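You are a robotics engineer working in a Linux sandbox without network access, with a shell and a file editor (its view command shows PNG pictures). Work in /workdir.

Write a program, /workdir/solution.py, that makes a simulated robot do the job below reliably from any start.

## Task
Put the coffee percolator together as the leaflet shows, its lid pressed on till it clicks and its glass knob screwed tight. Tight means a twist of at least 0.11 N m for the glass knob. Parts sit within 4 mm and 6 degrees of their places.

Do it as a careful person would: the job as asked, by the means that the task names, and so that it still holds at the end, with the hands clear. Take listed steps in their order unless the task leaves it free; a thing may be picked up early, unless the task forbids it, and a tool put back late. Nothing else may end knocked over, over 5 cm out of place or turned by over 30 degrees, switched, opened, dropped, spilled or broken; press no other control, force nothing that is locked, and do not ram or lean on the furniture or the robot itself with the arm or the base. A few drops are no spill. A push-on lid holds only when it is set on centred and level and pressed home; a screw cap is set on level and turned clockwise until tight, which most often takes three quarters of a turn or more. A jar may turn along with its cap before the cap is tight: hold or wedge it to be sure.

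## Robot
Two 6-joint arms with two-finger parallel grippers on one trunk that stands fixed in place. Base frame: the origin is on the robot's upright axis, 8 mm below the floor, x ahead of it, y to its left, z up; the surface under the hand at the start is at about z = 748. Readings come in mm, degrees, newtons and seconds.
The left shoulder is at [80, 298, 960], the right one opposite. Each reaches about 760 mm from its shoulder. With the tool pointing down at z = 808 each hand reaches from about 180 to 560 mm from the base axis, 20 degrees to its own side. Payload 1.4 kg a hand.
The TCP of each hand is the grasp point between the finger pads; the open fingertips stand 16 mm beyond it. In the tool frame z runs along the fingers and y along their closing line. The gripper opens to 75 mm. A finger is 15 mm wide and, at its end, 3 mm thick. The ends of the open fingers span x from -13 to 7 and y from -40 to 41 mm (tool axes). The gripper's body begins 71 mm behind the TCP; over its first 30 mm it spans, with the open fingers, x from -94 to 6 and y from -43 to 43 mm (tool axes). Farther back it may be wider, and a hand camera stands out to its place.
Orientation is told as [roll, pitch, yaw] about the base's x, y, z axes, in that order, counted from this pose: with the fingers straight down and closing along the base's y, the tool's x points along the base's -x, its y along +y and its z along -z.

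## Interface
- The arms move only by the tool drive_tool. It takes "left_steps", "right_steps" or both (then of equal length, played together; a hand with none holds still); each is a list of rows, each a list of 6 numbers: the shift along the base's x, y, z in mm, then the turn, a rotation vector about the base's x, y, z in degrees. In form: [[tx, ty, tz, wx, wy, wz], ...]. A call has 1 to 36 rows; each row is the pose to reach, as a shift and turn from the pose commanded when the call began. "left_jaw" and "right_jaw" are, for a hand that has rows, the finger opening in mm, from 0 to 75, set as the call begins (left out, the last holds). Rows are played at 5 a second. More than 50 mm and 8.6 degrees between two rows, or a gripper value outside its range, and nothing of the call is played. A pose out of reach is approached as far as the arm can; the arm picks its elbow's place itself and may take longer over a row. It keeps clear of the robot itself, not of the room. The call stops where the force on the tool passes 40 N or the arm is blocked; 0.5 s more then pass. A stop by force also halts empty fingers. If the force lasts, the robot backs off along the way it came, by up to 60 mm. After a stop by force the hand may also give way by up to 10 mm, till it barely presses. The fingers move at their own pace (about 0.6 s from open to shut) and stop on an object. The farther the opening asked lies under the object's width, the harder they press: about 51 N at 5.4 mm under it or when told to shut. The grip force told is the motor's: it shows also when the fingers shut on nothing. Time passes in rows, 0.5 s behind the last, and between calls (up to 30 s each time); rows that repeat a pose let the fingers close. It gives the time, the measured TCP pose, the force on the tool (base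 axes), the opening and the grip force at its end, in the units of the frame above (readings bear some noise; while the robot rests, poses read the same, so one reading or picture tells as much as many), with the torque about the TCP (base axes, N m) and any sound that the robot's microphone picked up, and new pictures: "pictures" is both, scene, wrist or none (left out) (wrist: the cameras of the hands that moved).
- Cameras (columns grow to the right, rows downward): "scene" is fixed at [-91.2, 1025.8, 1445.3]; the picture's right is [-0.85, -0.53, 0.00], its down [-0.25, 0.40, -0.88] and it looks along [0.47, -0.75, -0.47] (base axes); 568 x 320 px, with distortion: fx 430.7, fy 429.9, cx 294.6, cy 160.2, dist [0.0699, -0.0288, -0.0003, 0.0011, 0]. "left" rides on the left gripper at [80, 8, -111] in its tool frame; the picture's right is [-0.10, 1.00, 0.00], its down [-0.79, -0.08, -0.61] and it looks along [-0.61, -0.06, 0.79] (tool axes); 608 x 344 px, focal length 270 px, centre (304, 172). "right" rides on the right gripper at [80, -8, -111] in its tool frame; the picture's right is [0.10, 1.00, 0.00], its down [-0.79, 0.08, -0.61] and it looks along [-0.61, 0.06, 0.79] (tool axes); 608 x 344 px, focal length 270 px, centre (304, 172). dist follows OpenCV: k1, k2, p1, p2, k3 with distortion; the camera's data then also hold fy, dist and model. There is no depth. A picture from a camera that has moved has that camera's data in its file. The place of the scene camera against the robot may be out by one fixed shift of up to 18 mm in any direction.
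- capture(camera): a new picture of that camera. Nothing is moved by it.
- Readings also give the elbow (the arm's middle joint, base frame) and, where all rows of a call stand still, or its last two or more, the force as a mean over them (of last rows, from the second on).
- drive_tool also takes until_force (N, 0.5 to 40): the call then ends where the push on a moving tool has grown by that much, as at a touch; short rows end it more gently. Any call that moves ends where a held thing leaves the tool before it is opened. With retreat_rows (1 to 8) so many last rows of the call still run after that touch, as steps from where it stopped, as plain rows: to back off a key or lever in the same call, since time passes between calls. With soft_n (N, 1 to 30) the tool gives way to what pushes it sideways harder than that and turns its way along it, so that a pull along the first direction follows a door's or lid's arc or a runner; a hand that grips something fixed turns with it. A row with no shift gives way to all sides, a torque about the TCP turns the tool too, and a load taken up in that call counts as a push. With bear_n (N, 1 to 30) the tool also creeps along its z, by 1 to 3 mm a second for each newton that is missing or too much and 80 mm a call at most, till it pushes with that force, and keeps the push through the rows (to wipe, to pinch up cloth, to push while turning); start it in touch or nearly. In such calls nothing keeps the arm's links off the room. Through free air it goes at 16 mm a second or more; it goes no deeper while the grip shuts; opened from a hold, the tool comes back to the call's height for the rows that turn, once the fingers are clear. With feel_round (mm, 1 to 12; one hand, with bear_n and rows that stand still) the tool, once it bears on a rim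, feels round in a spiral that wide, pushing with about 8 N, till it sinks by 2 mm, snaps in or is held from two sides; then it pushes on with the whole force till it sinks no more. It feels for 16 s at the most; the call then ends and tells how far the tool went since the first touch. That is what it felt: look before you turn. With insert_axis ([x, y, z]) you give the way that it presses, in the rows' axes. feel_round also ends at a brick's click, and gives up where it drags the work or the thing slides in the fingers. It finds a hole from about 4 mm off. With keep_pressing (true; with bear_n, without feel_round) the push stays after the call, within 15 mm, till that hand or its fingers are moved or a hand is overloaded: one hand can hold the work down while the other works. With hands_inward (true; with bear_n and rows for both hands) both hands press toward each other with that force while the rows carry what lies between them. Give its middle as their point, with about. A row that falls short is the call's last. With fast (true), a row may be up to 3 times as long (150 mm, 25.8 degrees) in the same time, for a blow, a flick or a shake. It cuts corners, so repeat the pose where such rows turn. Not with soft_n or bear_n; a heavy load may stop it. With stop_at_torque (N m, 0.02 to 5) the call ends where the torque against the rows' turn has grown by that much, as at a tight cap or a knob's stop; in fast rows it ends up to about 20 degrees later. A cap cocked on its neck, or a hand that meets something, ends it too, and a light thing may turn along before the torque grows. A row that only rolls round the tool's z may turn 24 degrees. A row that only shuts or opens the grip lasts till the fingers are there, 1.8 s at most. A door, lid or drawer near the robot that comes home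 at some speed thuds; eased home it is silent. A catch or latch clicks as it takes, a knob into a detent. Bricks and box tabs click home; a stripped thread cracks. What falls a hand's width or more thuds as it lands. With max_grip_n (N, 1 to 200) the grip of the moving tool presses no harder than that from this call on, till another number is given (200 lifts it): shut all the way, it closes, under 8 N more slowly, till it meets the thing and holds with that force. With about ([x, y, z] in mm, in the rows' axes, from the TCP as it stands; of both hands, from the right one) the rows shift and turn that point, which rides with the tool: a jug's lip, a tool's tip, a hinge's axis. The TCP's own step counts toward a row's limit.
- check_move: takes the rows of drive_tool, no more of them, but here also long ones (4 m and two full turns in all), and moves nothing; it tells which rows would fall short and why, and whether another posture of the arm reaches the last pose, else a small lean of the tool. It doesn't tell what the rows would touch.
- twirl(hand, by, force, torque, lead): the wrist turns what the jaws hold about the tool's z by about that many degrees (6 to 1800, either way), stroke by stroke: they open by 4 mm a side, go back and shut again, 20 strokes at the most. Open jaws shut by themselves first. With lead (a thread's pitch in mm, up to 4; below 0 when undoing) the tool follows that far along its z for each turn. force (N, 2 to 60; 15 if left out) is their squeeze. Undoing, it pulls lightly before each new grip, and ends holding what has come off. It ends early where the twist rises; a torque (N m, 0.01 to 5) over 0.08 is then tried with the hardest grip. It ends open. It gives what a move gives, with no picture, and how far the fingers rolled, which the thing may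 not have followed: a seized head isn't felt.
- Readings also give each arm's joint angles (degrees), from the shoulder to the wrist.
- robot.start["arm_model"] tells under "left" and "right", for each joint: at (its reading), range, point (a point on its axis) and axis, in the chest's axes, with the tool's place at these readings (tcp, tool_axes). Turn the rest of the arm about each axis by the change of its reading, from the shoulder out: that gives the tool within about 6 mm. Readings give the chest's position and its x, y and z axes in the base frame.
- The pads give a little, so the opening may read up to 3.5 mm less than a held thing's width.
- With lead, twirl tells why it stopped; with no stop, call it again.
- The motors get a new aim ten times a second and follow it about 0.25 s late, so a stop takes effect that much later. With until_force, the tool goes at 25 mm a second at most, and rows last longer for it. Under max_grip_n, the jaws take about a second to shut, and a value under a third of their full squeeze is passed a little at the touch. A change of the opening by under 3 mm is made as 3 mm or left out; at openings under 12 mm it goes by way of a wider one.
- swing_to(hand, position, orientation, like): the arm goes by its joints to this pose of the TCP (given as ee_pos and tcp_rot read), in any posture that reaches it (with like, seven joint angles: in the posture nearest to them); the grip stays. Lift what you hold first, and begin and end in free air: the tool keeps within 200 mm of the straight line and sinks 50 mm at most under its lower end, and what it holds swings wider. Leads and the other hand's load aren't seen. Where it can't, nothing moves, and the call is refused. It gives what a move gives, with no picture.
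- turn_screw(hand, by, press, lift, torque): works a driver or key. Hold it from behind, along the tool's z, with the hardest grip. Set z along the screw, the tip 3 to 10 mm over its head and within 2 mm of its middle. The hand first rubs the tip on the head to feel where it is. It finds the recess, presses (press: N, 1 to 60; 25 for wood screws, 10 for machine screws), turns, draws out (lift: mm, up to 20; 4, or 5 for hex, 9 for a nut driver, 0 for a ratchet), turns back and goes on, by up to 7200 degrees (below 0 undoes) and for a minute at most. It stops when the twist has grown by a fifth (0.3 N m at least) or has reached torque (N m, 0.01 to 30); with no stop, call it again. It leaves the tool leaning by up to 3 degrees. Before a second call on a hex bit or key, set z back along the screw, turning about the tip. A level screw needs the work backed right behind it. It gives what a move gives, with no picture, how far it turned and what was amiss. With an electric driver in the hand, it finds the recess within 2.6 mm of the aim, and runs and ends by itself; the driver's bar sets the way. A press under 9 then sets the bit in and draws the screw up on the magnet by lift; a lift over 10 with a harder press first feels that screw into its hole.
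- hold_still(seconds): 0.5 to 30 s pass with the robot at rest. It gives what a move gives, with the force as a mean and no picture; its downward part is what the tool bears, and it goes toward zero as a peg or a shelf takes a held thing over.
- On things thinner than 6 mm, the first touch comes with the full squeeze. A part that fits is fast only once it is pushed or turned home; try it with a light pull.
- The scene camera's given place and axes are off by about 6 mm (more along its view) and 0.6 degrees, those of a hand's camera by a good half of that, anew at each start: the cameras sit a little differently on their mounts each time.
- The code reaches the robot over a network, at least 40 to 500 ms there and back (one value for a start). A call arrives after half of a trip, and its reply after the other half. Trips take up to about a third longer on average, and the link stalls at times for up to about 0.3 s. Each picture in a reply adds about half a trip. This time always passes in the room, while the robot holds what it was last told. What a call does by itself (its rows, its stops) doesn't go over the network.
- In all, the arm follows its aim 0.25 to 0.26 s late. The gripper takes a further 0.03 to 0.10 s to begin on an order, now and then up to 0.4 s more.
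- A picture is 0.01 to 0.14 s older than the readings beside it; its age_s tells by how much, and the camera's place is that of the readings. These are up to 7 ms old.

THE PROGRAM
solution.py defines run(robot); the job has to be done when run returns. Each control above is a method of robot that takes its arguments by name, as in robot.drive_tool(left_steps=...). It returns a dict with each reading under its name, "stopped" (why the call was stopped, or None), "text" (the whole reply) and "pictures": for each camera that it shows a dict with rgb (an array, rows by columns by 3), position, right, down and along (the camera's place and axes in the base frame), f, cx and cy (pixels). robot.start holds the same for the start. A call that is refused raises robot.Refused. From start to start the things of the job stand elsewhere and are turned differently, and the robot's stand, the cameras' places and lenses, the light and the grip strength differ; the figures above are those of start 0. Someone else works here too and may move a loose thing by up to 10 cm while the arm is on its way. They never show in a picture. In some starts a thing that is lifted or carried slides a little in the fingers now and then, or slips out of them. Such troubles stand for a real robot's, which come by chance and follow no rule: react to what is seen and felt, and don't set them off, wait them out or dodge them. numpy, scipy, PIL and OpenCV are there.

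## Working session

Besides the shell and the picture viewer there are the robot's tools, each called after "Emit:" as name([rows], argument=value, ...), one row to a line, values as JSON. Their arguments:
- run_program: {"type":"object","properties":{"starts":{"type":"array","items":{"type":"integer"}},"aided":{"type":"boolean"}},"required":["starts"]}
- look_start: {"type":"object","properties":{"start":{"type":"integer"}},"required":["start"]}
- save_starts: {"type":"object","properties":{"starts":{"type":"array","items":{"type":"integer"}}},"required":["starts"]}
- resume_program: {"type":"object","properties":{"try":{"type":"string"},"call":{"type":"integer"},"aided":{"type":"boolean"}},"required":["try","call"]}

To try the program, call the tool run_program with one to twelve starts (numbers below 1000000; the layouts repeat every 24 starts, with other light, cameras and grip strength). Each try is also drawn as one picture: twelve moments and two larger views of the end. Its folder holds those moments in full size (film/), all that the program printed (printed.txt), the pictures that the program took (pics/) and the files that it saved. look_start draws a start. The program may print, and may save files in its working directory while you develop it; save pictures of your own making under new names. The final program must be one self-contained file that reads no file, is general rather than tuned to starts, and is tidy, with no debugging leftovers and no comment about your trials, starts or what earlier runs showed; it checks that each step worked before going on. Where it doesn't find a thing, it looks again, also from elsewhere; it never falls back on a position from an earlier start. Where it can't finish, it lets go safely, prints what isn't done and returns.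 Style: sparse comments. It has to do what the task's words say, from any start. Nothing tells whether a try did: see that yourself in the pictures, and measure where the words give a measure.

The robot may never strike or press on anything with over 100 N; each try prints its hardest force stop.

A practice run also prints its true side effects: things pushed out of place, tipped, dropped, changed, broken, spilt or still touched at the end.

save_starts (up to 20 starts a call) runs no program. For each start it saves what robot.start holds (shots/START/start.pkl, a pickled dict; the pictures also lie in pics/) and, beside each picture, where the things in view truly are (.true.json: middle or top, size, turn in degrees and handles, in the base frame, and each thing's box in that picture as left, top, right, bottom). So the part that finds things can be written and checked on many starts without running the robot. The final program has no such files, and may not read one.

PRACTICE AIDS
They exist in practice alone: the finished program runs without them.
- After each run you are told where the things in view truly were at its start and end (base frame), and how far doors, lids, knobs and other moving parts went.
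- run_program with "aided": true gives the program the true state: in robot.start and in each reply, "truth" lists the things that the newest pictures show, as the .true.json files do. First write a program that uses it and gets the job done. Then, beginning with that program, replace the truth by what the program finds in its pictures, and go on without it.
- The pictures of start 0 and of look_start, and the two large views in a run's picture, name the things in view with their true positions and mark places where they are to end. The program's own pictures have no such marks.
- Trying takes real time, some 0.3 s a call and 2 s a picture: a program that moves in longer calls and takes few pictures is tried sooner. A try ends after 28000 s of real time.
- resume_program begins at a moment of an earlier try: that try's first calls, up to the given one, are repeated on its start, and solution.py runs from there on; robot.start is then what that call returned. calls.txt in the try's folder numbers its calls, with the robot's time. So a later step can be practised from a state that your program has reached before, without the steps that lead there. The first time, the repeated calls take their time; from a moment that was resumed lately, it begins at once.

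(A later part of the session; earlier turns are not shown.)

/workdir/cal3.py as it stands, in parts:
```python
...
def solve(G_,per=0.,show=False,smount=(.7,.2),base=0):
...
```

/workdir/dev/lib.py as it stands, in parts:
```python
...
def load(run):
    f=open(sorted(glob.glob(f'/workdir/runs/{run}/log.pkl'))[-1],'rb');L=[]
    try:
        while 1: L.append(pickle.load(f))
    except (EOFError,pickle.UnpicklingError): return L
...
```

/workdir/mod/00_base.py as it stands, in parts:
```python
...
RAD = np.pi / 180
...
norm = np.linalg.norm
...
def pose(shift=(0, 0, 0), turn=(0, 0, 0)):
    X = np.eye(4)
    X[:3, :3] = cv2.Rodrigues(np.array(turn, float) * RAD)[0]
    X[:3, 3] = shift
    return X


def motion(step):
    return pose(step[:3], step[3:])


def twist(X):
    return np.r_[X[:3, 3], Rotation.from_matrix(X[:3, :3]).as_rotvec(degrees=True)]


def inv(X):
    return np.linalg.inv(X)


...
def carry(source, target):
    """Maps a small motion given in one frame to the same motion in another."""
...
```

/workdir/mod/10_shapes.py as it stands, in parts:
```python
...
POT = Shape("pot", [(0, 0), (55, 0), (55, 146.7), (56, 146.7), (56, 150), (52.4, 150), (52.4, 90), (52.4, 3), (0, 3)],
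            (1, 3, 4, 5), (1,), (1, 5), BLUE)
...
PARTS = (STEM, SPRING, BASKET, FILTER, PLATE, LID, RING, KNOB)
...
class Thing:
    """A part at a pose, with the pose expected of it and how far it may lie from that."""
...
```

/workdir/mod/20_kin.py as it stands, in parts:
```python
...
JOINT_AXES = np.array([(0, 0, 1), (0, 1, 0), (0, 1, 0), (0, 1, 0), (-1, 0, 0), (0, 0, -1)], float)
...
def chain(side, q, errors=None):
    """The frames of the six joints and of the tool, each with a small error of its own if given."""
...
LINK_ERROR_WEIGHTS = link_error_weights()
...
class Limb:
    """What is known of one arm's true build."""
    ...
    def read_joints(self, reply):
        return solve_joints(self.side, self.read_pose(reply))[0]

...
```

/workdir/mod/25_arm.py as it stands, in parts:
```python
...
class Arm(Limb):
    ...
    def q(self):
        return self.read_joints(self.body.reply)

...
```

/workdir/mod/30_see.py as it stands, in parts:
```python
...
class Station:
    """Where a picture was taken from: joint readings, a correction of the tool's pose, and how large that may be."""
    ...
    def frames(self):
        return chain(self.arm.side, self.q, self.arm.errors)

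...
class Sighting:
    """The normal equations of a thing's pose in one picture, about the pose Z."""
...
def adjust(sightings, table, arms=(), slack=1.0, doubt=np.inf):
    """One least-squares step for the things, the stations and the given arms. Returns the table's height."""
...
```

```bash
cd /workdir && cat > dev/errfit.py <<'E'
from dev.lib import *
import dev.lib as L
def weights(sig):
    return np.diag(np.ravel(sig)**-2.)
def study(run,hand,W,tmax=1e9,verbose=True):
    R=[r for r in pickle.load(open(f'runs/{run}/cam.pkl','rb')) if r[0]==hand]
    class A: pass
    a=A();a.side=1 if hand=='left' else -1;a.errors=R[0][9].copy();a.mount=R[0][8]
    St={};S=[]
    SH={s.name:s for s in (POT,*PARTS)}
    for r in R:
        st=St.setdefault(r[1],Station(a,r[2]))
        t=Thing(SH[r[3]],r[4].copy(),(.4,.4,.4,.1,.1,1),False)
        S.append(Sighting(st,r[5],r[6],r[7],1,1,t))
    L.LINK_ERROR_WEIGHTS=W;adjust.__globals__['LINK_ERROR_WEIGHTS']=W
    for d in (1e5,1e4,1e3,100,50,50): adjust(S,0,[a],doubt=d)
    if verbose:
        print(run,hand);print(a.errors.reshape(7,6))
        for c,st in St.items(): print(round(c),st.q.round(),st.fix,[round(s.misfit) for s in S if s.station is st])
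    return a,St,S
if __name__=='__main__':
    W0=LINK_ERROR_WEIGHTS.copy()
    study('027_start5','right',W0)
    study('027_start5','right',weights(np.tile([8,8,8,3,3,3],(7,1))))
E
python3 -m dev.errfit
```

```text
027_start5 right
[[24.72  7.91 -4.8  -0.8   0.25 -0.19]
 [-0.37  0.7  -0.36 -0.13  0.41 -0.22]
 [ 1.09  0.69 -3.18 -0.02 -0.15  0.17]
 [-2.55  0.71 -0.75  0.19  5.99  0.33]
 [-0.88  0.61  2.89 -1.79 -0.09 -0.37]
 [-0.85  0.62  3.   -0.09 -0.11  2.25]
 [ 1.   -4.06 -3.01 -0.55 -0.39  0.18]]
25 [ -0.  -3.  12. -13.  -0.   0.] [-0.32  0.24 -0.3  -0.04 -0.11 -0.02] [3, 3]
28 [ 35.   0.   8. -13.  -0.  -0.] [ 0.18 -0.25 -0.13  0.05 -0.01  0.07] [2, 3, 3]
31 [ 38.  25. -22. -18.  -0.  -0.] [-0.47 -0.31 -0.51 -0.09 -0.16  0.03] [8, 7, 7, 8]
34 [  5.  26. -23. -17.  -0.  -0.] [-0.82  0.47 -0.02 -0.04 -0.09 -0.02] [9, 7, 5]
36 [ 19.  30. -27. -23.  -6. -19.] [ 1.08  0.56 -0.92 -0.05 -0.02  0.02] [11, 13, 11, 11, 13, 11]
40 [-13. -10.  18. -16.  -1.  -5.] [ 0.12  0.44  0.08 -0.08  0.04 -0.08] [5, 4, 3]
59 [ 11.   4.  28. -76.  -7.  -5.] [-1.81 -0.82  0.75  0.13 -0.09  0.16] [36, 24, 25, 25]
81 [ -2.  -8.  16. -18.  -2.  -0.] [ 0.17 -0.07  0.03  0.01  0.02  0.03] [1, 0]
84 [ 37.  -5.  11. -18.  -2.   4.] [ 0.2  -0.22 -0.01  0.01  0.04  0.06] [3, 1]
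86 [ 39.  20. -18. -24.  -2.   3.] [-0.76 -0.44 -0.73 -0.06 -0.15  0.01] [12, 10, 9, 10]
89 [  4.  20. -17. -24.  -2.   1.] [-1.14  0.61 -0.51 -0.19 -0.08  0.03] [21, 14, 13, 13]
92 [ 20.  24. -19. -30.  -8. -17.] [-0.95 -0.22 -0.23 -0.12 -0.13  0.03] [10, 9, 8, 9]
96 [-17. -14.  20. -20.  -3.  -7.] [ 0.27  0.3   0.02 -0.06  0.05 -0.04] [2, 2]
111 [  6.  11.  19. -75.  -6.  -4.] [-2.36 -0.44  0.83  0.07 -0.08  0.17] [45, 32, 33]
115 [  7.  21.  15. -82.  -6.  -4.] [-2.85 -0.27  0.8   0.03 -0.02  0.06] [60, 43]
132 [ 23. -10.  39. -74.  -7.  -6.] [-0.95  0.77  0.8  -0.04 -0.05 -0.05] [18, 11, 10]
156 [ 17. -28.  33. -38. -16. -25.] [ 0.64  0.24  0.19 -0.02  0.13 -0.02] [7]
161 [ 17. -28.  33. -38. -16. -25.] [ 0.64  0.24  0.14 -0.02  0.14 -0.02] [7]
177 [ 34.  17.  -1. -37.  -1.   3.] [-0.88  0.64 -0.23  0.07 -0.16 -0.07] [11, 10, 10, 11, 10]
200 [ 34.  18.  -2. -38.  -1.   3.] [-1.06  1.24  0.05 -0.03 -0.2  -0.14] [21, 18, 18, 17, 19, 18]
224 [ 33. -31.  34. -39.  -1.   3.] [ 0.49 -0.19  0.27  0.01  0.12  0.03] [5, 3]
234 [ 33. -31.  34. -39.  -1.   3.] [ 0.47 -0.2   0.28  0.01  0.11  0.03] [5, 3]
236 [ 33. -31.  34. -39.  -1.   3.] [ 0.47 -0.2   0.28  0.01  0.12  0.02] [5, 3]
244 [ 33. -31.  34. -39.  -1.   3.] [ 0.49 -0.19  0.29  0.01  0.12  0.02] [5, 3]
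255 [ 33. -31.  34. -39.  -1.   3.] [ 0.47 -0.2   0.29  0.01  0.11  0.02] [5, 3]
257 [ 33. -31.  34. -39.  -1.   3.] [ 0.46 -0.18  0.26  0.01  0.11  0.02] [5, 3]
259 [ 33. -31.  35. -39.  -1.   3.] [ 0.44 -0.2   0.26  0.01  0.11  0.02] [5, 3]
274 [ 34.  18.  -2. -37.  -1.   2.] [-0.93 -0.11 -0.04  0.14 -0.17  0.03] [10, 10, 11, 9]
295 [ 34.  17.  -2. -37.  -1.   3.] [-0.87 -0.02  0.05  0.13 -0.16  0.05] [10, 9, 10, 8]
318 [ 33. -32.  35. -39.  -2.   2.] [ 0.38 -0.11  0.23 -0.02  0.11  0.04] [4, 2]
326 [ 33. -32.  35. -39.  -2.   2.] [ 0.38 -0.11  0.26 -0.02  0.11  0.04] [5, 2]
331 [ 33. -32.  35. -39.  -2.   2.] [ 0.35 -0.1   0.26 -0.02  0.11  0.03] [5, 2]
333 [ 33. -32.  35. -39.  -2.   2.] [ 0.36 -0.1   0.27 -0.02  0.11  0.03] [6, 2]
336 [ 33. -32.  35. -39.  -2.   2.] [ 0.38 -0.11  0.28 -0.02  0.11  0.03] [6, 3]
350 [ 34.  17.  -1. -37.  -2.   3.] [-1.12  0.25 -0.06  0.11 -0.16 -0.03] [10, 11, 10]
371 [ 34.  18.  -1. -38.  -1.   3.] [-0.83  0.21  0.33  0.12 -0.12 -0.01] [9, 8, 7]
392 [ 34. -31.  35. -39.  -0.   3.] [ 0.41  0.16  0.25 -0.05  0.1  -0.01] [5, 2]
400 [ 34. -31.  35. -39.  -0.   3.] [ 0.42  0.17  0.27 -0.05  0.1  -0.01] [6, 2]
402 [ 34. -31.  35. -39.  -0.   3.] [ 0.41  0.16  0.25 -0.05  0.1  -0.01] [5, 2]
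406 [ 34. -31.  35. -39.  -0.   3.] [ 0.4   0.16  0.3  -0.05  0.1  -0.01] [6, 3]
408 [ 34. -31.  35. -39.  -0.   3.] [ 0.41  0.15  0.24 -0.05  0.1  -0.01] [5, 2]
423 [ 34.  18.  -2. -37.  -1.   3.] [-0.81 -0.24  0.19  0.19 -0.13  0.02] [11, 11, 9]
428 [  8.  55. -23. -74.  -1.   1.] [-0.32 -0.46 -0.07 -0.02  0.03  0.01] [6, 3]
432 [  8.  71. -45. -69.  -1.   2.] [ 2.18 -0.24 -1.3  -0.11 -0.   -0.04] [60, 42]
459 [ -1.  -8.  16. -18.  -2.   0.] [-0.26  0.04  0.07  0.02 -0.03  0.03] [1, 1, 1]
462 [ 37.  -4.  11. -19.  -2.   4.] [ 0.47  0.3  -0.11  0.02  0.07 -0.  ] [4, 3]
468 [  4.  20. -16. -24.  -2.   1.] [-0.73 -0.26 -0.23  0.06 -0.15  0.02] [7, 6]
471 [ 20.  24. -19. -30.  -8. -17.] [-0.24 -0.55 -0.3   0.13 -0.06  0.  ] [6, 5]
474 [-16. -15.  21. -20.  -3.  -6.] [ 0.46  0.02  0.23  0.07  0.05 -0.09] [4, 3, 3]
483 [  8.  56. -23. -74.  -2.   2.] [-0.27  0.14 -0.24 -0.06  0.04  0.  ] [5, 3]
487 [  8.  72. -46. -68.  -2.   2.] [ 2.54  0.31 -1.15 -0.12  0.01 -0.06] [64, 51]
511 [ -2.  -8.  16. -18.  -2.  -0.] [-0.12  0.08  0.22  0.05  0.    0.01] [2, 1, 1]
514 [ 53.  -4.  10. -19.  -2.   5.] [ 0.63 -0.13  0.31 -0.04  0.12  0.06] [7]
520 [ 19.  19. -16. -25.  -2.   2.] [-0.68  0.19 -0.18 -0.04 -0.13 -0.09] [6, 6, 5]
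522 [ 35.  24. -19. -31.  -8. -16.] [-0.52 -0.26 -0.32  0.11 -0.1  -0.09] [6]
526 [-16. -14.  21. -20.  -3.  -6.] [ 0.4   0.05  0.23  0.06  0.05 -0.08] [3, 2, 2]
535 [  8.  55. -23. -74.  -2.   2.] [-0.21 -0.32 -0.27 -0.04  0.03  0.03] [4, 3]
540 [  8.  71. -45. -69.  -2.   1.] [ 2.24 -0.35 -1.19 -0.1  -0.01 -0.03] [62, 40]
563 [ -2.  -8.  16. -18.  -2.   0.] [-0.09  0.16  0.17  0.03 -0.   -0.  ] [2, 1, 1]
565 [ 24.  -5.  12. -18.  -2.   3.] [ 0.3  -0.27  0.02  0.03  0.07  0.09] [3, 3, 2]
568 [ 27.  20. -17. -25.  -2.   3.] [-0.28  0.04 -0.11 -0.01 -0.07 -0.02] [3, 2]
571 [ -9.  20. -16. -25.  -2.   0.] [-0.8   0.13 -0.14 -0.03 -0.13  0.05] [7, 6]
574 [  7.  25. -19. -31.  -9. -18.] [-0.34 -0.15 -0.12  0.02 -0.08  0.01] [3, 2]
577 [-16. -14.  21. -20.  -3.  -7.] [ 0.35  0.26  0.12  0.03  0.01 -0.12] [4, 3, 3]
586 [  8.  56. -24. -73.  -2.   2.] [-0.   -0.41 -0.09 -0.03  0.05  0.02] [5, 3]
590 [  8.  72. -46. -68.  -2.   2.] [ 2.5   0.39 -1.32 -0.12 -0.01 -0.05] [73, 52]
613 [ -2.  -8.  16. -18.  -2.  -0.] [-0.1   0.15  0.24  0.04  0.01 -0.  ] [3, 1, 1]
617 [ 45.  -4.  11. -18.  -2.   5.] [0.68 0.31 0.03 0.02 0.12 0.05] [6, 5]
622 [ 12.  20. -16. -24.  -2.   1.] [-0.62  0.12 -0.31 -0.02 -0.14 -0.04] [6, 5, 5]
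625 [ 27.  25. -19. -31.  -8. -17.] [-0.27 -0.54 -0.41  0.15 -0.06 -0.03] [7, 6]
628 [-16. -14.  21. -21.  -3.  -6.] [ 0.22  0.18  0.13  0.04  0.01 -0.08] [2, 2, 2]
638 [  8.  55. -22. -74.  -2.   2.] [-0.27 -0.34 -0.09 -0.03  0.04  0.01] [6, 3]
641 [  8.  71. -45. -68.  -2.   2.] [ 2.26 -0.49 -1.05 -0.1   0.   -0.04] [60, 40]
027_start5 right
[[25.42 10.16 -6.19 -0.82  0.31 -0.34]
 [ 4.85  0.7  -6.14 -0.59  0.53 -0.36]
 [ 1.23  0.71 -4.41 -0.22 -0.29  0.19]
 [-8.28  0.84  3.24  0.41  3.11  0.73]
 [-3.74  0.72  4.94 -0.78  2.47 -0.75]
 [-3.71  0.86  4.26 -0.78 -0.11  1.53]
 [ 0.79 -7.42 -4.33 -0.5  -0.11 -0.73]]
25 [ -0.  -3.  12. -13.  -0.   0.] [ 0.    0.27 -0.09 -0.05 -0.03 -0.03] [1, 1]
28 [ 35.   0.   8. -13.  -0.  -0.] [ 0.7  -0.03  0.28 -0.02  0.09  0.09] [6, 5, 6]
31 [ 38.  25. -22. -18.  -0.  -0.] [-0.47 -0.15 -0.68 -0.12 -0.19  0.02] [10, 10, 9, 10]
34 [  5.  26. -23. -17.  -0.  -0.] [-1.38  0.24 -0.25 -0.04 -0.17  0.02] [15, 13, 12]
36 [ 19.  30. -27. -23.  -6. -19.] [ 1.11  0.61 -1.23 -0.12 -0.04  0.08] [16, 19, 17, 17, 20, 17]
40 [-13. -10.  18. -16.  -1.  -5.] [ 0.4   0.44  0.23 -0.07  0.09 -0.11] [8, 6, 4]
59 [ 11.   4.  28. -76.  -7.  -5.] [-1.24 -0.7   0.75  0.1  -0.02  0.12] [21, 13, 14, 14]
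81 [ -2.  -8.  16. -18.  -2.  -0.] [ 0.36 -0.1   0.14  0.01  0.07  0.02] [2, 2]
84 [ 37.  -5.  11. -18.  -2.   4.] [ 0.45 -0.1   0.2  -0.04  0.1   0.08] [5, 3]
86 [ 39.  20. -18. -24.  -2.   3.] [-1.02 -0.38 -0.98 -0.06 -0.22  0.01] [18, 17, 15, 17]
89 [  4.  20. -17. -24.  -2.   1.] [-1.84  0.32 -0.76 -0.18 -0.19  0.1 ] [36, 27, 25, 25]
92 [ 20.  24. -19. -30.  -8. -17.] [-1.07 -0.25 -0.54 -0.16 -0.18  0.06] [15, 15, 13, 15]
96 [-17. -14.  20. -20.  -3.  -7.] [ 0.34  0.25  0.07 -0.05  0.06 -0.04] [2, 2]
111 [  6.  11.  19. -75.  -6.  -4.] [-2.05 -0.43  0.84  0.07 -0.04  0.15] [35, 25, 26]
115 [  7.  21.  15. -82.  -6.  -4.] [-2.31 -0.    0.83  0.03  0.02  0.05] [39, 29]
132 [ 23. -10.  39. -74.  -7.  -6.] [-0.14  1.11  0.72 -0.07  0.01 -0.05] [13, 9, 9]
156 [ 17. -28.  33. -38. -16. -25.] [ 0.85  0.5   0.13 -0.07  0.16 -0.03] [12]
161 [ 17. -28.  33. -38. -16. -25.] [ 0.85  0.5   0.1  -0.08  0.17 -0.02] [12]
177 [ 34.  17.  -1. -37.  -1.   3.] [-0.4   0.77 -0.1   0.08 -0.12 -0.08] [8, 7, 7, 8, 7]
200 [ 34.  18.  -2. -38.  -1.   3.] [-0.6   1.36  0.18 -0.03 -0.16 -0.15] [18, 15, 15, 14, 16, 15]
224 [ 33. -31.  34. -39.  -1.   3.] [ 0.2  -0.28  0.16  0.02  0.08  0.02] [3, 1]
234 [ 33. -31.  34. -39.  -1.   3.] [ 0.18 -0.29  0.16  0.02  0.07  0.02] [3, 1]
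236 [ 33. -31.  34. -39.  -1.   3.] [ 0.18 -0.29  0.16  0.02  0.07  0.02] [4, 1]
244 [ 33. -31.  34. -39.  -1.   3.] [ 0.2  -0.28  0.17  0.02  0.08  0.02] [4, 1]
255 [ 33. -31.  34. -39.  -1.   3.] [ 0.18 -0.29  0.17  0.02  0.07  0.02] [3, 1]
257 [ 33. -31.  34. -39.  -1.   3.] [ 0.18 -0.27  0.14  0.02  0.07  0.02] [3, 1]
259 [ 33. -31.  35. -39.  -1.   3.] [ 0.16 -0.29  0.14  0.02  0.07  0.02] [3, 1]
274 [ 34.  18.  -2. -37.  -1.   2.] [-0.49  0.01  0.11  0.13 -0.13  0.04] [6, 6, 7, 6]
295 [ 34.  17.  -2. -37.  -1.   3.] [-0.45  0.09  0.2   0.13 -0.12  0.05] [7, 5, 6, 5]
318 [ 33. -32.  35. -39.  -2.   2.] [ 0.1  -0.18  0.11 -0.01  0.07  0.03] [3, 1]
326 [ 33. -32.  35. -39.  -2.   2.] [ 0.1  -0.18  0.14 -0.02  0.07  0.03] [4, 1]
331 [ 33. -32.  35. -39.  -2.   2.] [ 0.08 -0.17  0.14 -0.01  0.07  0.02] [4, 1]
333 [ 33. -32.  35. -39.  -2.   2.] [ 0.08 -0.18  0.15 -0.01  0.07  0.02] [5, 1]
336 [ 33. -32.  35. -39.  -2.   2.] [ 0.1  -0.18  0.15 -0.01  0.08  0.03] [4, 1]
350 [ 34.  17.  -1. -37.  -2.   3.] [-0.66  0.37  0.08  0.1  -0.13 -0.01] [6, 7, 6]
371 [ 34.  18.  -1. -38.  -1.   3.] [-0.4   0.3   0.48  0.11 -0.09  0.  ] [7, 5, 5]
392 [ 34. -31.  35. -39.  -0.   3.] [ 0.13  0.07  0.13 -0.04  0.06 -0.02] [3, 1]
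400 [ 34. -31.  35. -39.  -0.   3.] [ 0.14  0.08  0.16 -0.04  0.06 -0.02] [4, 1]
402 [ 34. -31.  35. -39.  -0.   3.] [ 0.13  0.07  0.14 -0.04  0.06 -0.02] [4, 1]
406 [ 34. -31.  35. -39.  -0.   3.] [ 0.12  0.07  0.19 -0.04  0.06 -0.02] [5, 1]
408 [ 34. -31.  35. -39.  -0.   3.] [ 0.12  0.07  0.13 -0.04  0.06 -0.02] [4, 1]
423 [ 34.  18.  -2. -37.  -1.   3.] [-0.38 -0.15  0.35  0.18 -0.1   0.03] [8, 8, 6]
428 [  8.  55. -23. -74.  -1.   1.] [-0.37 -0.42  0.18  0.    0.04 -0.  ] [7, 2]
432 [  8.  71. -45. -69.  -1.   2.] [ 1.69 -0.17 -1.02 -0.08  0.03 -0.04] [33, 23]
459 [ -1.  -8.  16. -18.  -2.   0.] [ 0.01 -0.06  0.23  0.03  0.02  0.01] [1, 1, 1]
462 [ 37.  -4.  11. -19.  -2.   4.] [ 0.84  0.4   0.15 -0.02  0.13  0.  ] [9, 6]
468 [  4.  20. -16. -24.  -2.   1.] [-1.2  -0.46 -0.39  0.1  -0.25  0.03] [18, 16]
471 [ 20.  24. -19. -30.  -8. -17.] [-0.22 -0.58 -0.33  0.13 -0.06  0.01] [6, 6]
474 [-16. -15.  21. -20.  -3.  -6.] [ 0.53 -0.1   0.27  0.06  0.07 -0.1 ] [4, 4, 3]
483 [  8.  56. -23. -74.  -2.   2.] [-0.28  0.22  0.01 -0.04  0.05 -0.01] [6, 2]
487 [  8.  72. -46. -68.  -2.   2.] [ 2.02  0.4  -0.87 -0.08  0.03 -0.06] [36, 29]
511 [ -2.  -8.  16. -18.  -2.  -0.] [ 0.17 -0.02  0.39  0.05  0.05 -0.02] [2, 2, 1]
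514 [ 53.  -4.  10. -19.  -2.   5.] [ 1.01  0.12  0.54 -0.08  0.17  0.07] [14]
520 [ 19.  19. -16. -25.  -2.   2.] [-0.94  0.07 -0.32 -0.   -0.2  -0.09] [10, 10, 10]
522 [ 35.  24. -19. -31.  -8. -16.] [-0.4  -0.21 -0.26  0.08 -0.08 -0.07] [4]
526 [-16. -14.  21. -20.  -3.  -6.] [ 0.47 -0.07  0.26  0.06  0.07 -0.09] [3, 3, 3]
535 [  8.  55. -23. -74.  -2.   2.] [-0.33 -0.28 -0.02 -0.02  0.04  0.02] [4, 2]
540 [  8.  71. -45. -69.  -2.   1.] [ 1.78 -0.25 -0.93 -0.07  0.02 -0.03] [34, 22]
563 [ -2.  -8.  16. -18.  -2.   0.] [ 0.16  0.05  0.31  0.04  0.04 -0.03] [2, 2, 1]
565 [ 24.  -5.  12. -18.  -2.   3.] [ 0.67 -0.22  0.21  0.01  0.12  0.08] [6, 5, 5]
568 [ 27.  20. -17. -25.  -2.   3.] [-0.46 -0.04 -0.23  0.02 -0.12 -0.03] [5, 4]
571 [ -9.  20. -16. -25.  -2.   0.] [-1.44 -0.11 -0.28  0.   -0.27  0.1 ] [20, 21]
574 [  7.  25. -19. -31.  -9. -18.] [-0.49 -0.27 -0.21  0.05 -0.12  0.03] [5, 5]
577 [-16. -14.  21. -20.  -3.  -7.] [ 0.43  0.14  0.15  0.03  0.03 -0.13] [4, 4, 3]
586 [  8.  56. -24. -73.  -2.   2.] [-0.09 -0.35  0.17 -0.    0.06  0.  ] [5, 2]
590 [  8.  72. -46. -68.  -2.   2.] [ 1.99  0.49 -1.07 -0.08  0.02 -0.05] [41, 30]
613 [ -2.  -8.  16. -18.  -2.  -0.] [ 0.17  0.05  0.39  0.04  0.05 -0.03] [2, 2, 1]
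617 [ 45.  -4.  11. -18.  -2.   5.] [ 1.09  0.49  0.32 -0.03  0.18  0.06] [14, 11]
622 [ 12.  20. -16. -24.  -2.   1.] [-1.   -0.05 -0.47  0.01 -0.23 -0.03] [12, 12, 11]
625 [ 27.  25. -19. -31.  -8. -17.] [-0.16 -0.51 -0.37  0.13 -0.04 -0.01] [6, 5]
628 [-16. -14.  21. -21.  -3.  -6.] [ 0.3   0.05  0.18  0.03  0.03 -0.09] [2, 2, 2]
638 [  8.  55. -22. -74.  -2.   2.] [-0.26 -0.26  0.17 -0.01  0.06 -0.  ] [6, 2]
641 [  8.  71. -45. -68.  -2.   2.] [ 1.78 -0.41 -0.77 -0.07  0.03 -0.04] [33, 23]
```

```bash
cd /workdir && cat > /tmp/a.py <<'E'
from dev.errfit import *
W0=LINK_ERROR_WEIGHTS.copy()
for run in ('027_start5','027_start8','027_start22'):
  for hand in('left','right'):
    R=[r for r in pickle.load(open(f'runs/{run}/cam.pkl','rb')) if r[0]==hand]
    a,St,S=study(run,hand,W0,verbose=False)
    print(run,hand,'rms fix',np.sqrt(np.mean([s.fix**2 for s in St.values()],0)))
    e,o=a.errors.reshape(7,6),R[0][9].reshape(7,6)
    f=lambda e:(e[0,:3],(e[:6,3:]*JOINT_AXES).sum(1))
    print('  true',*f(e));print('  onln',*f(o))
L=[l for l in load('027_start5') if l[0]=='view']
for l in L[::25]:
    r=l[2];a=Limb('right',[l for l in L if l[1]=='right'][0][2]);print(a.read_joints(r),np.array(r['right_joint angles']))
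E
python3 /tmp/a.py 2>&1 || PYTHONPATH=. python3 /tmp/a.py
```

```text
027_start5 left rms fix [0.15 0.28 0.24 0.05 0.05 0.04]
  true [12.37  0.91 -2.41] [ 0.13  0.61 -0.06  2.97  0.57  1.05]
  onln [11.8   1.19 -2.24] [ 0.09  0.26 -0.    2.86  0.37  1.07]
027_start5 right rms fix [0.95 0.34 0.45 0.07 0.1  0.05]
  true [24.72  7.91 -4.8 ] [-0.19  0.41 -0.15  5.99  1.79 -2.25]
  onln [26.17  5.54 -4.65] [-0.08  0.08 -0.15  6.36  1.56 -1.53]
027_start8 left rms fix [0.14 0.28 0.23 0.03 0.03 0.03]
  true [-3.4  -3.84  0.84] [-0.12  0.3  -0.17 -0.75 -0.62  1.06]
  onln [-5.   -2.58  0.89] [-0.05  0.21 -0.02 -1.03 -0.8   0.74]
027_start8 right rms fix [0.3  0.3  0.11 0.03 0.03 0.02]
  true [15.93 -0.54 -2.26] [-0.02  0.66 -0.12  3.95  0.73  2.23]
  onln [16.63 -0.49 -2.93] [ 0.1   0.42 -0.1   4.06  0.75  2.33]
027_start22 left rms fix [0.17 0.3  0.28 0.04 0.04 0.02]
  true [-2.06 -1.9   0.81] [ 0.05  0.4  -0.06 -0.49  0.28  1.14]
  onln [-2.33 -0.54  0.56] [ 0.03  0.11 -0.13 -0.45  0.56  1.09]
027_start22 right rms fix [0.16 0.25 0.27 0.04 0.04 0.03]
  true [ 1.29 -0.35  0.87] [-0.05  0.26 -0.03  0.32  0.16  2.46]
  onln [ 0.75 -2.22 -0.18] [-0.01  0.07 -0.07  0.31 -0.39  2.72]
[-12.76  -9.49  17.77 -16.35  -0.56  -4.61] [-12.8  -9.5   0.  107.8  73.7  89.4  -4.6]
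[  6.47  11.37  18.92 -75.18  -6.24  -4.34] [  6.4  11.4   0.  108.9  14.8  83.7  -4.4]
[ 32.86 -31.54  34.62 -39.55  -0.56   2.63] [ 32.9 -31.5   0.  124.6  50.5  89.5   2.7]
[ 33.76  17.51  -1.27 -37.74  -1.07   3.13] [33.7 17.5  0.  88.7 52.4 88.9  3.1]
[ 39.69  20.45 -17.78 -24.61  -1.45   3.61] [39.7 20.4  0.  72.3 65.4 88.5  3.6]
[-16.45 -13.75  20.85 -20.67  -2.78  -6.46] [-16.4 -13.7   0.  110.8  69.4  87.2  -6.4]
```

```bash
cd /workdir && cat > dev/errfit2.py <<'E'
from dev.lib import *
from scipy.optimize import least_squares
def data(run,hand):
    R=[r for r in pickle.load(open(f'runs/{run}/cam.pkl','rb')) if r[0]==hand]
    D=[];seen=[]
    for r in R:
        if any(n==r[3] and abs(q-r[2]).max()<3 and norm(X-r[4])<3 for n,q,X in seen): continue
        seen.append((r[3],r[2],r[4]))
        H=r[6]+np.eye(6)*1e-5
        Z=r[5]@motion(np.linalg.solve(H+np.eye(6)*1e-2,r[7]))
        M=carry(inv(r[8]),Z)
        C=inv(H)+M@np.diag(np.array([.3,.3,.3,.05,.05,.05])**2)@M.T+np.diag(np.array([.4,.4,.4,.1,.1,1])**2)
        D.append((r[2],r[4],Z,np.linalg.cholesky(inv(C)).T,r[3]))
    return D,R[0][8],R[0][9]
def lever(q):
    F=chain(0,np.r_[0,q[1:]]);x=[f[0,3] for f in F]
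    hand=(x[5]+x[6])/2
    return np.array([0,(hand-80)+.7*((x[2]+x[3])/2-80)+.4*(x[2]-80),(hand-x[2])+.35*(x[3]-x[2]),hand-x[3],0,0])/300
def run(run,hand,kind):
    D,mount,e0=data(run,hand);side=1 if hand=='left' else -1
    Lw=np.linalg.cholesky(LINK_ERROR_WEIGHTS).T
    def res(p,out=False):
        r=[]
        for q,X,Z,W,n in D:
            x=p[42:]
            dq={'none':0*q,'sag':x*lever(q),'scale':x*q/50,'f':0*q,'sin':x*np.sin(q*RAD*2)}[kind]
            if kind=='f': Z=Z.copy();Z[2,3]*=1+x[0]/100
            E=twist(inv(chain(side,q+dq,p[:42])[6]@mount@Z)@X)
            r.append(W@E)
        return np.r_[np.ravel(r),Lw@p[:42]*.7,p[42:]/2]
    s=least_squares(res,np.r_[e0,np.zeros(6)],loss='soft_l1',f_scale=2,max_nfev=8)
    print(run,hand,kind,len(D),'cost %.0f'%s.cost,s.x[42:],'|',s.x[:3],(s.x[:42].reshape(7,6)[:6,3:]*JOINT_AXES).sum(1),flush=True)
if __name__=='__main__':
    for r,h in(('027_start5','right'),('027_start5','left'),('027_start8','right'),('027_start22','right')):
        for k in('none','sag','scale','f'): run(r,h,k)
E
python3 -m dev.errfit2
```

```text
027_start5 right none 90 cost 270 [0. 0. 0. 0. 0. 0.] | [26.36  5.57 -4.64] [-0.2   0.04 -0.37  6.45  1.87 -1.8 ]
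027_start5 right sag 90 cost 269 [-0.   -0.02 -0.28  0.71  0.    0.  ] | [26.33  5.59 -4.46] [-0.21  0.15 -0.21  6.47  1.85 -1.91]
027_start5 right scale 90 cost 265 [-0.05  0.15  0.16  0.05 -0.86  0.42] | [25.99  5.54 -4.72] [-0.16  0.05 -0.36  6.44  1.93 -1.63]
027_start5 right f 90 cost 269 [-0.39  0.    0.    0.    0.    0.  ] | [26.32  5.54 -4.65] [-0.2   0.04 -0.32  6.4   1.86 -1.82]
027_start5 left none 57 cost 116 [0. 0. 0. 0. 0. 0.] | [11.87  0.98 -2.06] [-0.12  0.72 -0.12  2.82  0.39  1.  ]
027_start5 left sag 57 cost 103 [-0.    0.16  0.19  0.31  0.    0.  ] | [11.84  0.95 -2.18] [-0.11  0.25 -0.03  2.71  0.32  0.99]
027_start5 left scale 57 cost 103 [-0.12  0.15 -0.04 -0.13 -0.47  0.03] | [11.78  1.01 -2.19] [-0.13  0.38  0.01  2.76  0.35  0.94]
027_start5 left f 57 cost 102 [-0.61  0.    0.    0.    0.    0.  ] | [11.9   0.92 -2.09] [-0.12  0.75 -0.14  2.7   0.38  0.99]
027_start8 right none 67 cost 96 [0. 0. 0. 0. 0. 0.] | [16.65 -0.49 -2.69] [ 0.01  0.6  -0.19  4.11  0.63  2.36]
027_start8 right sag 67 cost 88 [-0.    0.2   0.2   0.58  0.    0.  ] | [15.86 -0.39 -2.39] [ 0.04  0.11 -0.11  3.81  0.8   2.36]
027_start8 right scale 67 cost 89 [-0.05  0.26  0.01 -0.21 -0.12 -0.24] | [16.1  -0.49 -2.65] [ 0.04  0.26 -0.11  3.89  0.61  2.37]
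027_start8 right f 67 cost 95 [-0.27  0.    0.    0.    0.    0.  ] | [16.52 -0.41 -2.61] [ 0.01  0.63 -0.15  4.05  0.66  2.38]
027_start22 right none 41 cost 140 [0. 0. 0. 0. 0. 0.] | [ 0.95 -2.02  0.06] [ 0.04  0.37 -0.1   0.12 -0.42  2.71]
027_start22 right sag 41 cost 130 [-0.    0.21 -0.1   0.06  0.    0.  ] | [ 0.92 -2.04  0.  ] [ 0.02  0.05 -0.03  0.13 -0.38  2.74]
027_start22 right scale 41 cost 114 [-0.36  0.27 -0.01 -0.13 -0.17 -0.1 ] | [ 0.83 -2.13  0.02] [ 0.09  0.05 -0.16  0.06 -0.43  2.75]
027_start22 right f 41 cost 140 [-0.06  0.    0.    0.    0.    0.  ] | [ 0.95 -2.01  0.06] [ 0.04  0.37 -0.11  0.12 -0.42  2.72]
```

```bash
cd /workdir && cat > /tmp/a.py <<'E'
from dev.errfit import *
W0=LINK_ERROR_WEIGHTS.copy()
for run,hand in (('027_start5','right'),('027_start8','right'),('027_start5','left')):
    R=[r for r in pickle.load(open(f'runs/{run}/cam.pkl','rb')) if r[0]==hand]
    class A: pass
    a=A();a.side=1 if hand=='left' else -1;a.errors=R[0][9].copy();a.mount=R[0][8]
    St={};S=[];SH={s.name:s for s in (POT,*PARTS)}
    for r in R:
        st=St.setdefault(r[1],Station(a,r[2],slack=(20,20,20,.5,.5,.5)))
        S.append(Sighting(st,r[5],r[6],r[7],1,1,Thing(SH[r[3]],r[4].copy(),(.3,.3,.3,.1,.1,1),False)))
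    for d in (1e5,1e4,1e3,100,50,50): adjust(S,0,[],doubt=d)
    seen=[];print(run,hand)
    for c,st in sorted(St.items(),key=lambda x:x[1].q[1]):
        if any(abs(st.q[1:4]-q).max()<4 for q in seen): continue
        seen.append(st.q[1:4]);T=st.frames()[6];Rr=pose(turn=(0,0,-st.q[0]))[:3,:3]@T[:3,:3]
        print(st.q.round(),'r %.0f z %.0f'%(norm((T[:3,3]-(60,300*a.side,0))[:2]),T[2,3]),(Rr@st.fix[:3]).round(1),(Rr@st.fix[3:]).round(1),[s.thing.shape.name[:3] for s in S if s.station is st])
E
PYTHONPATH=. python3 /tmp/a.py
```

```text
Traceback (most recent call last):
  File "/tmp/a.py", line 1, in <module>
    from dev.errfit import *
  File "/workdir/dev/errfit.py", line 1, in <module>
    from dev.lib import *
  File "/workdir/dev/lib.py", line 5, in <module>
    from mont import mont
  File "/workdir/mont.py", line 1, in <module>
    import cv2,numpy as np
ModuleNotFoundError: No module named 'cv2'
```

```bash
cd /workdir && cp /tmp/a.py dev/a.py && python3 -m dev.a
```

```text
027_start5 right
[ 33. -32.  35. -39.  -2.   2.] r 234 z 997 [-1.4  0.1  0.3] [-0.   0.4  0. ] ['pot', 'lid']
[-16. -15.  21. -20.  -3.  -6.] r 213 z 1001 [-2.1  0.2  1.6] [-0.5 -0.2  0.1] ['pot', 'lid', 'kno']
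[-13. -10.  18. -16.  -1.  -5.] r 213 z 1000 [-0.4  0.1  1.2] [-0.1 -0.   0.1] ['pot', 'lid', 'kno']
[ 23. -10.  39. -74.  -7.  -6.] r 358 z 931 [-0.6  2.2 -1.3] [-0.1  0.  -0.3] ['pot', 'pla', 'sea']
[ 37.  -5.  11. -18.  -2.   4.] r 250 z 1007 [-0.6 -0.9  1.2] [0.1 0.2 0.1] ['pot', 'lid']
[ -0.  -3.  12. -13.  -0.   0.] r 228 z 1002 [-0.3  0.4  3.2] [-0.  -0.1 -0.1] ['lid', 'kno']
[ 35.   0.   8. -13.  -0.  -0.] r 249 z 1005 [0.2 0.4 0.3] [-0.1 -0.1 -0.2] ['pot', 'lid', 'kno']
[ 11.   4.  28. -76.  -7.  -5.] r 415 z 928 [ 0.2 -1.5 -0.6] [ 0.   0.2 -0.2] ['pot', 'bas', 'fil', 'pla']
[  6.  11.  19. -75.  -6.  -4.] r 453 z 928 [ 0.2 -0.7 -0.7] [ 0.   0.3 -0.1] ['pot', 'bas', 'pla']
[ 34.  17.  -1. -37.  -2.   3.] r 391 z 954 [-0.3  1.  -1.4] [-0.2 -0.1 -0.2] ['pot', 'pla', 'sea']
[ 19.  19. -16. -25.  -2.   2.] r 399 z 1005 [-0.6 -0.6 -0. ] [0.1 0.1 0.1] ['pla', 'sea', 'lid']
[  7.  21.  15. -82.  -6.  -4.] r 488 z 887 [ 0.2 -0.3 -0.5] [-0.   0.3 -0.4] ['pot', 'pla']
[ 20.  24. -19. -30.  -8. -17.] r 439 z 993 [-0.4 -2.9  0.8] [0.2 0.2 0.1] ['pla', 'sea']
[ 38.  25. -22. -18.  -0.  -0.] r 394 z 998 [-0.6 -1.8 -0.6] [ 0.4 -0.1  0.1] ['pot', 'spr', 'bas', 'fil']
[ 19.  30. -27. -23.  -6. -19.] r 437 z 982 [-3.5  0.1 -0.6] [-0.1 -0.1 -0.1] ['pot', 'spr', 'bas', 'fil', 'pla', 'sea']
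[  8.  55. -22. -74.  -2.   2.] r 597 z 802 [-8.1 -2.8 -1.5] [0.3 0.5 0.3] ['pla', 'sea']
[  8.  71. -45. -68.  -2.   2.] r 643 z 765 [-15.6  -3.7  -2.1] [0.3 0.6 0.3] ['pla', 'sea']
027_start8 right
[-14. -13.  20. -19.  -2.  -8.] r 214 z 1002 [-1.3 -2.6  0.9] [ 0.2 -0.1 -0. ] ['lid']
[ -1.  -6.  15. -17.  -1.  -2.] r 230 z 1000 [-1.  -1.9  0.7] [ 0.2 -0.  -0.2] ['sea', 'lid']
[ 24.  -3.  10. -17.  -1.  -1.] r 252 z 1006 [-1.5 -0.7  1.3] [ 0.1 -0.1 -0.1] ['sea', 'lid']
[ 32.   7.   8. -46. -12. -23.] r 391 z 983 [-1.3 -1.3  1.4] [-0.   0.2 -0.3] ['pot', 'fil', 'pla', 'kno']
[ 25.  14.  -1. -39. -21. -43.] r 409 z 980 [-1.6 -0.1  1.3] [-0.1  0.1 -0.3] ['pot', 'sea', 'kno']
[ 12.  22. -18. -22.  -1.  -2.] r 398 z 1004 [-0.   0.1  2.1] [-0.5  0.3  0. ] ['pot', 'pla']
[ 38.  25. -23. -18.  -0.  -0.] r 395 z 1000 [-1.7 -1.6  1.7] [ 0.2 -0.  -0.1] ['fil', 'pla', 'sea', 'kno']
[ 20.  27. -22. -28.  -7. -21.] r 441 z 990 [-0.2  0.   0.2] [-0.1  0.2 -0.1] ['pot', 'pla', 'kno']
[ 19.  31. -27. -23.  -7. -20.] r 439 z 985 [ 0.4 -0.9  0.9] [ 0.   0.4 -0.1] ['pot', 'pla', 'kno']
[ 21.  56. -25. -60.  -1.  -2.] r 556 z 796 [-0.3  0.7 -1.8] [0.2 0.2 0. ] ['pla']
[ 21.  58. -30. -58.  -1.  -1.] r 568 z 799 [-0.6 -0.1 -2.1] [ 0.2  0.1 -0. ] ['pla']
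[ 21.  68. -38. -61.  -1.  -1.] r 591 z 756 [-2.7  0.3 -1.7] [0.2 0.2 0. ] ['pla']
[ 21.  70. -44. -57.  -1.  -2.] r 597 z 757 [-4.3  2.9 -2.6] [ 0.1  0.3 -0. ] ['pla']
027_start5 left
[ 12. -12.  19. -18.  -0.   4.] r 215 z 1001 [-3.9  0.5  3.7] [-0.  0. -0.] ['spr']
[ -1.  -5.  13. -15.  -1.  -2.] r 230 z 1002 [-1.6 -1.   3.5] [-0.  0. -0.] ['spr']
[-51.  -2.  16. -47.  -1.  -2.] r 350 z 993 [-0.7 -3.7  1.8] [ 0.5  0.4 -0.3] ['pot', 'bas']
[-37.  -1.   9. -15.   0.  -3.] r 249 z 1005 [-0.7 -1.3  4.1] [ 0.  -0.  -0.3] ['spr', 'fil']
[-27.  19.  32. -78.  -1.  -2.] r 373 z 817 [-0.7 -3.9  0.7] [ 0.2  0.1 -0.5] ['pot', 'spr', 'fil']
[-52.  22.  20. -96.  -2.  -3.] r 505 z 895 [-2.1 -3.5 -0.2] [ 0.   0.2 -0.3] ['pot', 'sea']
[-20.  23. -20. -21.  -1.  -2.] r 399 z 1005 [-3.4 -1.1  3.2] [ 0.2 -0.  -0. ] ['pot']
[-20.  28. -24. -26.   6.  17.] r 440 z 991 [-0.3 -3.1  1.4] [ 0.5  0.1 -0. ] ['pot']
[-27.  31.  29. -86.  -2.  -3.] r 396 z 766 [-2.2 -4.6  1.2] [ 0. -0. -0.] ['spr']
[-19.  34.   9. -73.  -1.  -2.] r 465 z 820 [ 0.4 -5.  -1.5] [-0.   0.1 -0. ] ['fil']
[-51.  38. -27. -41.  -2.  -1.] r 510 z 945 [-1.1 -2.8 -0.5] [ 0.1  0.  -0.1] ['sea', 'kno']
[-51.  38. -20. -48.  -1.  -3.] r 509 z 909 [-1.8 -4.1  1.3] [ 0.1  0.3 -0.1] ['pla', 'sea']
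[-52.  39. -34. -35.  -1.  -2.] r 509 z 965 [-0.8 -4.9  0.2] [ 0.2  0.1 -0.2] ['sea', 'kno']
[-51.  43. -40. -31.  -1.  -3.] r 513 z 955 [-0.4 -1.1  0.1] [ 0.1  0.2 -0.2] ['pla', 'sea', 'kno']
[-19.  44.   4. -77.  -1.  -2.] r 490 z 774 [ 0.4 -5.7 -1.6] [-0.1  0.1 -0.3] ['fil', 'pla']
[-18.  46. -23. -76.  -1.  -2.] r 623 z 918 [ 0.6 -5.5 -3.5] [-0.1  0.2 -0. ] ['pla']
[-51.  49. -47. -25.  -1.  -4.] r 512 z 937 [ 0.7 -4.1 -2. ] [ 0.2 -0.1  0. ] ['pot', 'pla', 'sea', 'kno']
[-32.  50. -21. -59.  -1.  -2.] r 542 z 828 [-1.9 -5.7 -1.3] [ 0.   0.1 -0. ] ['sea', 'lid']
[-51.  52. -53. -21.  -2.  -3.] r 512 z 937 [ 0.5 -3.2 -2.5] [ 0.2 -0.   0.1] ['pot', 'pla', 'sea', 'kno']
[-18.  61. -43. -71.  -1.  -2.] r 669 z 888 [-3.3 -3.2 -2.7] [ 0.   0.2 -0. ] ['sea']
[-32.  61. -30. -60.  -1.  -2.] r 569 z 778 [ 0.1 -5.  -1.8] [-0.1  0.3 -0.2] ['bas', 'sea']
```

```bash
cd /workdir && cat > dev/errfit3.py <<'E'
from dev.errfit2 import *
from multiprocessing import Pool
def jac(side,q):
    F=chain(side,q);p=F[6][:3,3]
    return np.array([np.r_[np.cross(f[:3,:3]@a,p-f[:3,3])/1000,f[:3,:3]@a] for f,a in zip(F,JOINT_AXES)]).T
def dls(side,q,s,lam):
    J=jac(side,q);return J.T@np.linalg.solve(J@J.T+lam**2*np.eye(6),np.r_[s/1000,0,0,0])/RAD
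def model(kind,side,q,e):
    k,lam,c=kind
    if k=='rigid': return chain(side,q,e)[6]
    s=e[:3];e=np.r_[0,0,0,e[3:]]
    lim=lambda d:d*min(1,c/(abs(d).max()+1e-9))
    if k=='read': d=lim(dls(side,q,s,lam))
    if k=='true':
        d=0
        for _ in range(3): d=lim(dls(side,q+d,s,lam))
    if k=='mid':
        d=0
        for _ in range(2): d=lim(dls(side,q+d/2,s,lam))
    return chain(side,q+d,e)[6]
def fitk(args):
    run,hand,kind=args
    D,mount,e=data(run,hand);side=1 if hand=='left' else -1;e=e.copy()
    for it in range(7):
        H=LINK_ERROR_WEIGHTS*.3;b=-H@e;cost=0
        for q,X,Z,W,n in D:
            T=model(kind,side,q,e)
            r=W@twist(inv(T@mount@Z)@X)
            J=np.hstack([-carry(l,X) for l in chain(side,q,e)])
            for i in range(3): J[:,i]=twist(inv(model(kind,side,q,e+(np.arange(42)==i))@mount@Z)@X)-twist(inv(T@mount@Z)@X)
            J=W@J;w=1/np.sqrt(1+r@r/10);cost+=20*(np.sqrt(1+r@r/10)-1)
            H=H+w*J.T@J;b=b-w*J.T@r
        pc=e@LINK_ERROR_WEIGHTS@e*.3
        e=e+np.linalg.solve(H,b)
    return '%4.0f+%2.0f (%.0f %.1f)'%(cost,pc,e[0],e[22])
if __name__=='__main__':
    A=(('027_start5','right'),('027_start5','left'),('027_start8','right'),('027_start8','left'))
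    with Pool(2) as p:
      for kind in eval(sys.argv[1]): print(kind,p.map(fitk,[(*a,kind) for a in A]),flush=True)
E
time python3 -m dev.errfit3 "[('rigid',0,0)]+[(k,l,c) for k in('read','mid','true') for l,c in((.001,10),(.03,99),(.05,99),(.03,10))]"
```

```text
('rigid', 0, 0) [' 543+23 (26 6.5)', ' 176+20 (13 3.0)', ' 167+21 (17 4.1)', ' 178+14 (-3 -0.7)']
('read', 0.001, 10) [' 259+29 (27 6.8)', ' 177+20 (13 3.0)', ' 139+23 (17 4.5)', ' 178+14 (-2 -0.7)']
('read', 0.03, 99) [' 370+24 (28 6.9)', ' 182+21 (13 3.0)', ' 151+23 (18 4.5)', ' 178+15 (-2 -0.7)']
('read', 0.05, 99) [' 366+29 (29 7.1)', ' 187+24 (13 3.0)', ' 155+26 (18 4.6)', ' 178+15 (-2 -0.7)']
('read', 0.03, 10) [' 270+35 (29 7.0)', ' 182+21 (13 3.0)', ' 148+22 (19 4.7)', ' 178+15 (-2 -0.7)']
('mid', 0.001, 10) [' 292+33 (28 7.0)', ' 176+21 (13 3.1)', ' 139+25 (17 4.4)', ' 178+14 (-2 -0.7)']
('mid', 0.03, 99) [' 380+32 (31 7.4)', ' 182+21 (13 3.0)', ' 146+22 (18 4.6)', ' 178+14 (-3 -0.7)']
('mid', 0.05, 99) [' 366+35 (31 7.5)', ' 187+24 (13 3.0)', ' 152+25 (19 4.7)', ' 178+15 (-3 -0.7)']
('mid', 0.03, 10) [' 273+31 (29 7.2)', ' 182+21 (13 3.0)', ' 139+22 (18 4.6)', ' 178+14 (-3 -0.7)']
('true', 0.001, 10) [' 369+48 (28 6.9)', ' 181+23 (12 3.0)', ' 149+29 (16 4.2)', ' 178+14 (-3 -0.7)']
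('true', 0.03, 99) [' 430+36 (32 7.6)', ' 182+21 (13 3.0)', ' 143+22 (19 4.6)', ' 178+14 (-3 -0.7)']
('true', 0.05, 99) [' 373+41 (33 7.9)', ' 188+24 (13 3.0)', ' 150+24 (19 4.8)', ' 178+15 (-3 -0.7)']
('true', 0.03, 10) [' 322+37 (30 7.3)', ' 182+21 (13 3.0)', ' 139+22 (18 4.6)', ' 178+14 (-3 -0.7)']
real	0m42.208s
user	1m12.413s
sys	0m0.062s
```

```bash
cd /workdir && python3 -m dev.errfit3 "[(k,l,c) for k in('read','mid') for l in (.001,.02) for c in (5.7,7,8,8.6,11.5)]"
```

```text
('read', 0.001, 5.7) [' 375+74 (25 6.3)', ' 190+20 (11 2.8)', ' 167+42 (16 4.4)', ' 178+14 (-2 -0.7)']
('read', 0.001, 7) [' 317+45 (26 6.4)', ' 181+20 (12 2.9)', ' 156+31 (17 4.4)', ' 178+14 (-2 -0.7)']
('read', 0.001, 8) [' 281+34 (26 6.5)', ' 178+20 (12 3.0)', ' 148+28 (16 4.3)', ' 178+14 (-2 -0.7)']
('read', 0.001, 8.6) [' 270+31 (27 6.6)', ' 177+20 (13 3.0)', ' 144+26 (17 4.4)', ' 178+14 (-2 -0.7)']
('read', 0.001, 11.5) [' 277+37 (29 7.0)', ' 177+20 (13 3.0)', ' 141+22 (18 4.6)', ' 178+14 (-2 -0.7)']
('read', 0.02, 5.7) [' 366+70 (25 6.4)', ' 187+21 (12 2.8)', ' 165+38 (16 4.4)', ' 178+14 (-2 -0.7)']
('read', 0.02, 7) [' 308+43 (26 6.5)', ' 181+20 (12 2.9)', ' 154+29 (17 4.4)', ' 178+14 (-2 -0.7)']
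('read', 0.02, 8) [' 275+32 (27 6.6)', ' 180+20 (13 3.0)', ' 146+26 (17 4.4)', ' 178+14 (-2 -0.7)']
('read', 0.02, 8.6) [' 267+30 (27 6.7)', ' 180+20 (13 3.0)', ' 143+25 (17 4.4)', ' 178+14 (-2 -0.7)']
('read', 0.02, 11.5) [' 309+27 (28 6.9)', ' 180+20 (13 3.0)', ' 149+22 (19 4.7)', ' 178+14 (-2 -0.7)']
('mid', 0.001, 5.7) [' 459+101 (26 6.4)', ' 192+22 (11 2.7)', ' 170+45 (16 4.5)', ' 178+14 (-2 -0.7)']
('mid', 0.001, 7) [' 375+66 (27 6.6)', ' 184+20 (12 2.9)', ' 158+34 (17 4.6)', ' 178+14 (-2 -0.7)']
('mid', 0.001, 8) [' 344+49 (27 6.6)', ' 179+20 (12 2.9)', ' 154+29 (17 4.6)', ' 178+14 (-2 -0.7)']
('mid', 0.001, 8.6) [' 318+41 (27 6.7)', ' 178+20 (12 3.0)', ' 151+27 (17 4.4)', ' 178+14 (-2 -0.7)']
('mid', 0.001, 11.5) [' 277+31 (29 7.2)', ' 176+21 (13 3.0)', ' 133+23 (18 4.5)', ' 178+14 (-2 -0.7)']
('mid', 0.02, 5.7) [' 445+96 (26 6.5)', ' 189+21 (12 2.8)', ' 166+41 (16 4.5)', ' 178+14 (-2 -0.7)']
('mid', 0.02, 7) [' 360+62 (27 6.7)', ' 182+20 (12 2.9)', ' 155+31 (17 4.6)', ' 178+14 (-2 -0.7)']
('mid', 0.02, 8) [' 328+45 (27 6.8)', ' 179+21 (13 3.0)', ' 151+26 (17 4.6)', ' 178+14 (-2 -0.7)']
('mid', 0.02, 8.6) [' 304+38 (27 6.8)', ' 179+21 (13 3.0)', ' 144+25 (17 4.4)', ' 178+14 (-2 -0.7)']
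('mid', 0.02, 11.5) [' 272+32 (30 7.3)', ' 178+21 (13 3.0)', ' 135+22 (18 4.6)', ' 178+14 (-2 -0.7)']
```

```bash
cd /workdir && ls shots/5 shots/5/pics && head -c 600 shots/5/pics/*right*.true.json; ls shots | tr '\n' ' '
```

```text
shots/5:
pics
start.pkl

shots/5/pics:
000_left.json
000_left.png
000_left.true.json
000_right.json
000_right.png
000_right.true.json
000_scene.json
000_scene.png
000_scene.true.json
{"time_s": 0.0, "things": [{"name": "percolator pot", "centre": [495.0, -147.0, 818.0], "size": [186.0, 112.0, 150.0], "yaw": -8.0, "tilt": 0, "foot_top_z": [743.0, 893.0], "box": [282, 164, 372, 287]}, {"name": "pump stem", "centre": [703.0, 98.0, 821.0], "size": [68.0, 68.0, 157.0], "yaw": 156.0, "tilt": 0, "foot_top_z": [743.0, 900.0]}, {"name": "stem spring", "centre": [417.0, 129.0, 753.0], "size": [15.0, 15.0, 20.0], "yaw": -104.0, "tilt": 0, "foot_top_z": [743.0, 763.0], "box": [489, 177, 504, 190]}, {"name": "coffee basket", "centre": [547.0, 7.0, 763.0], "size": [90.0, 90.0, 40.0], "y0 1 10 100 105 107 11 112 114 12 129 13 14 15 16 17 18 19 2 20 21 22 23 3 4 48 49 5 50 51 52 53 54 55 56 57 58 59 6 60 61 62 63 64 65 66 67 68 69 7 70 71 75 76 77 8 81 83 86 88 9 90 92 99 
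```

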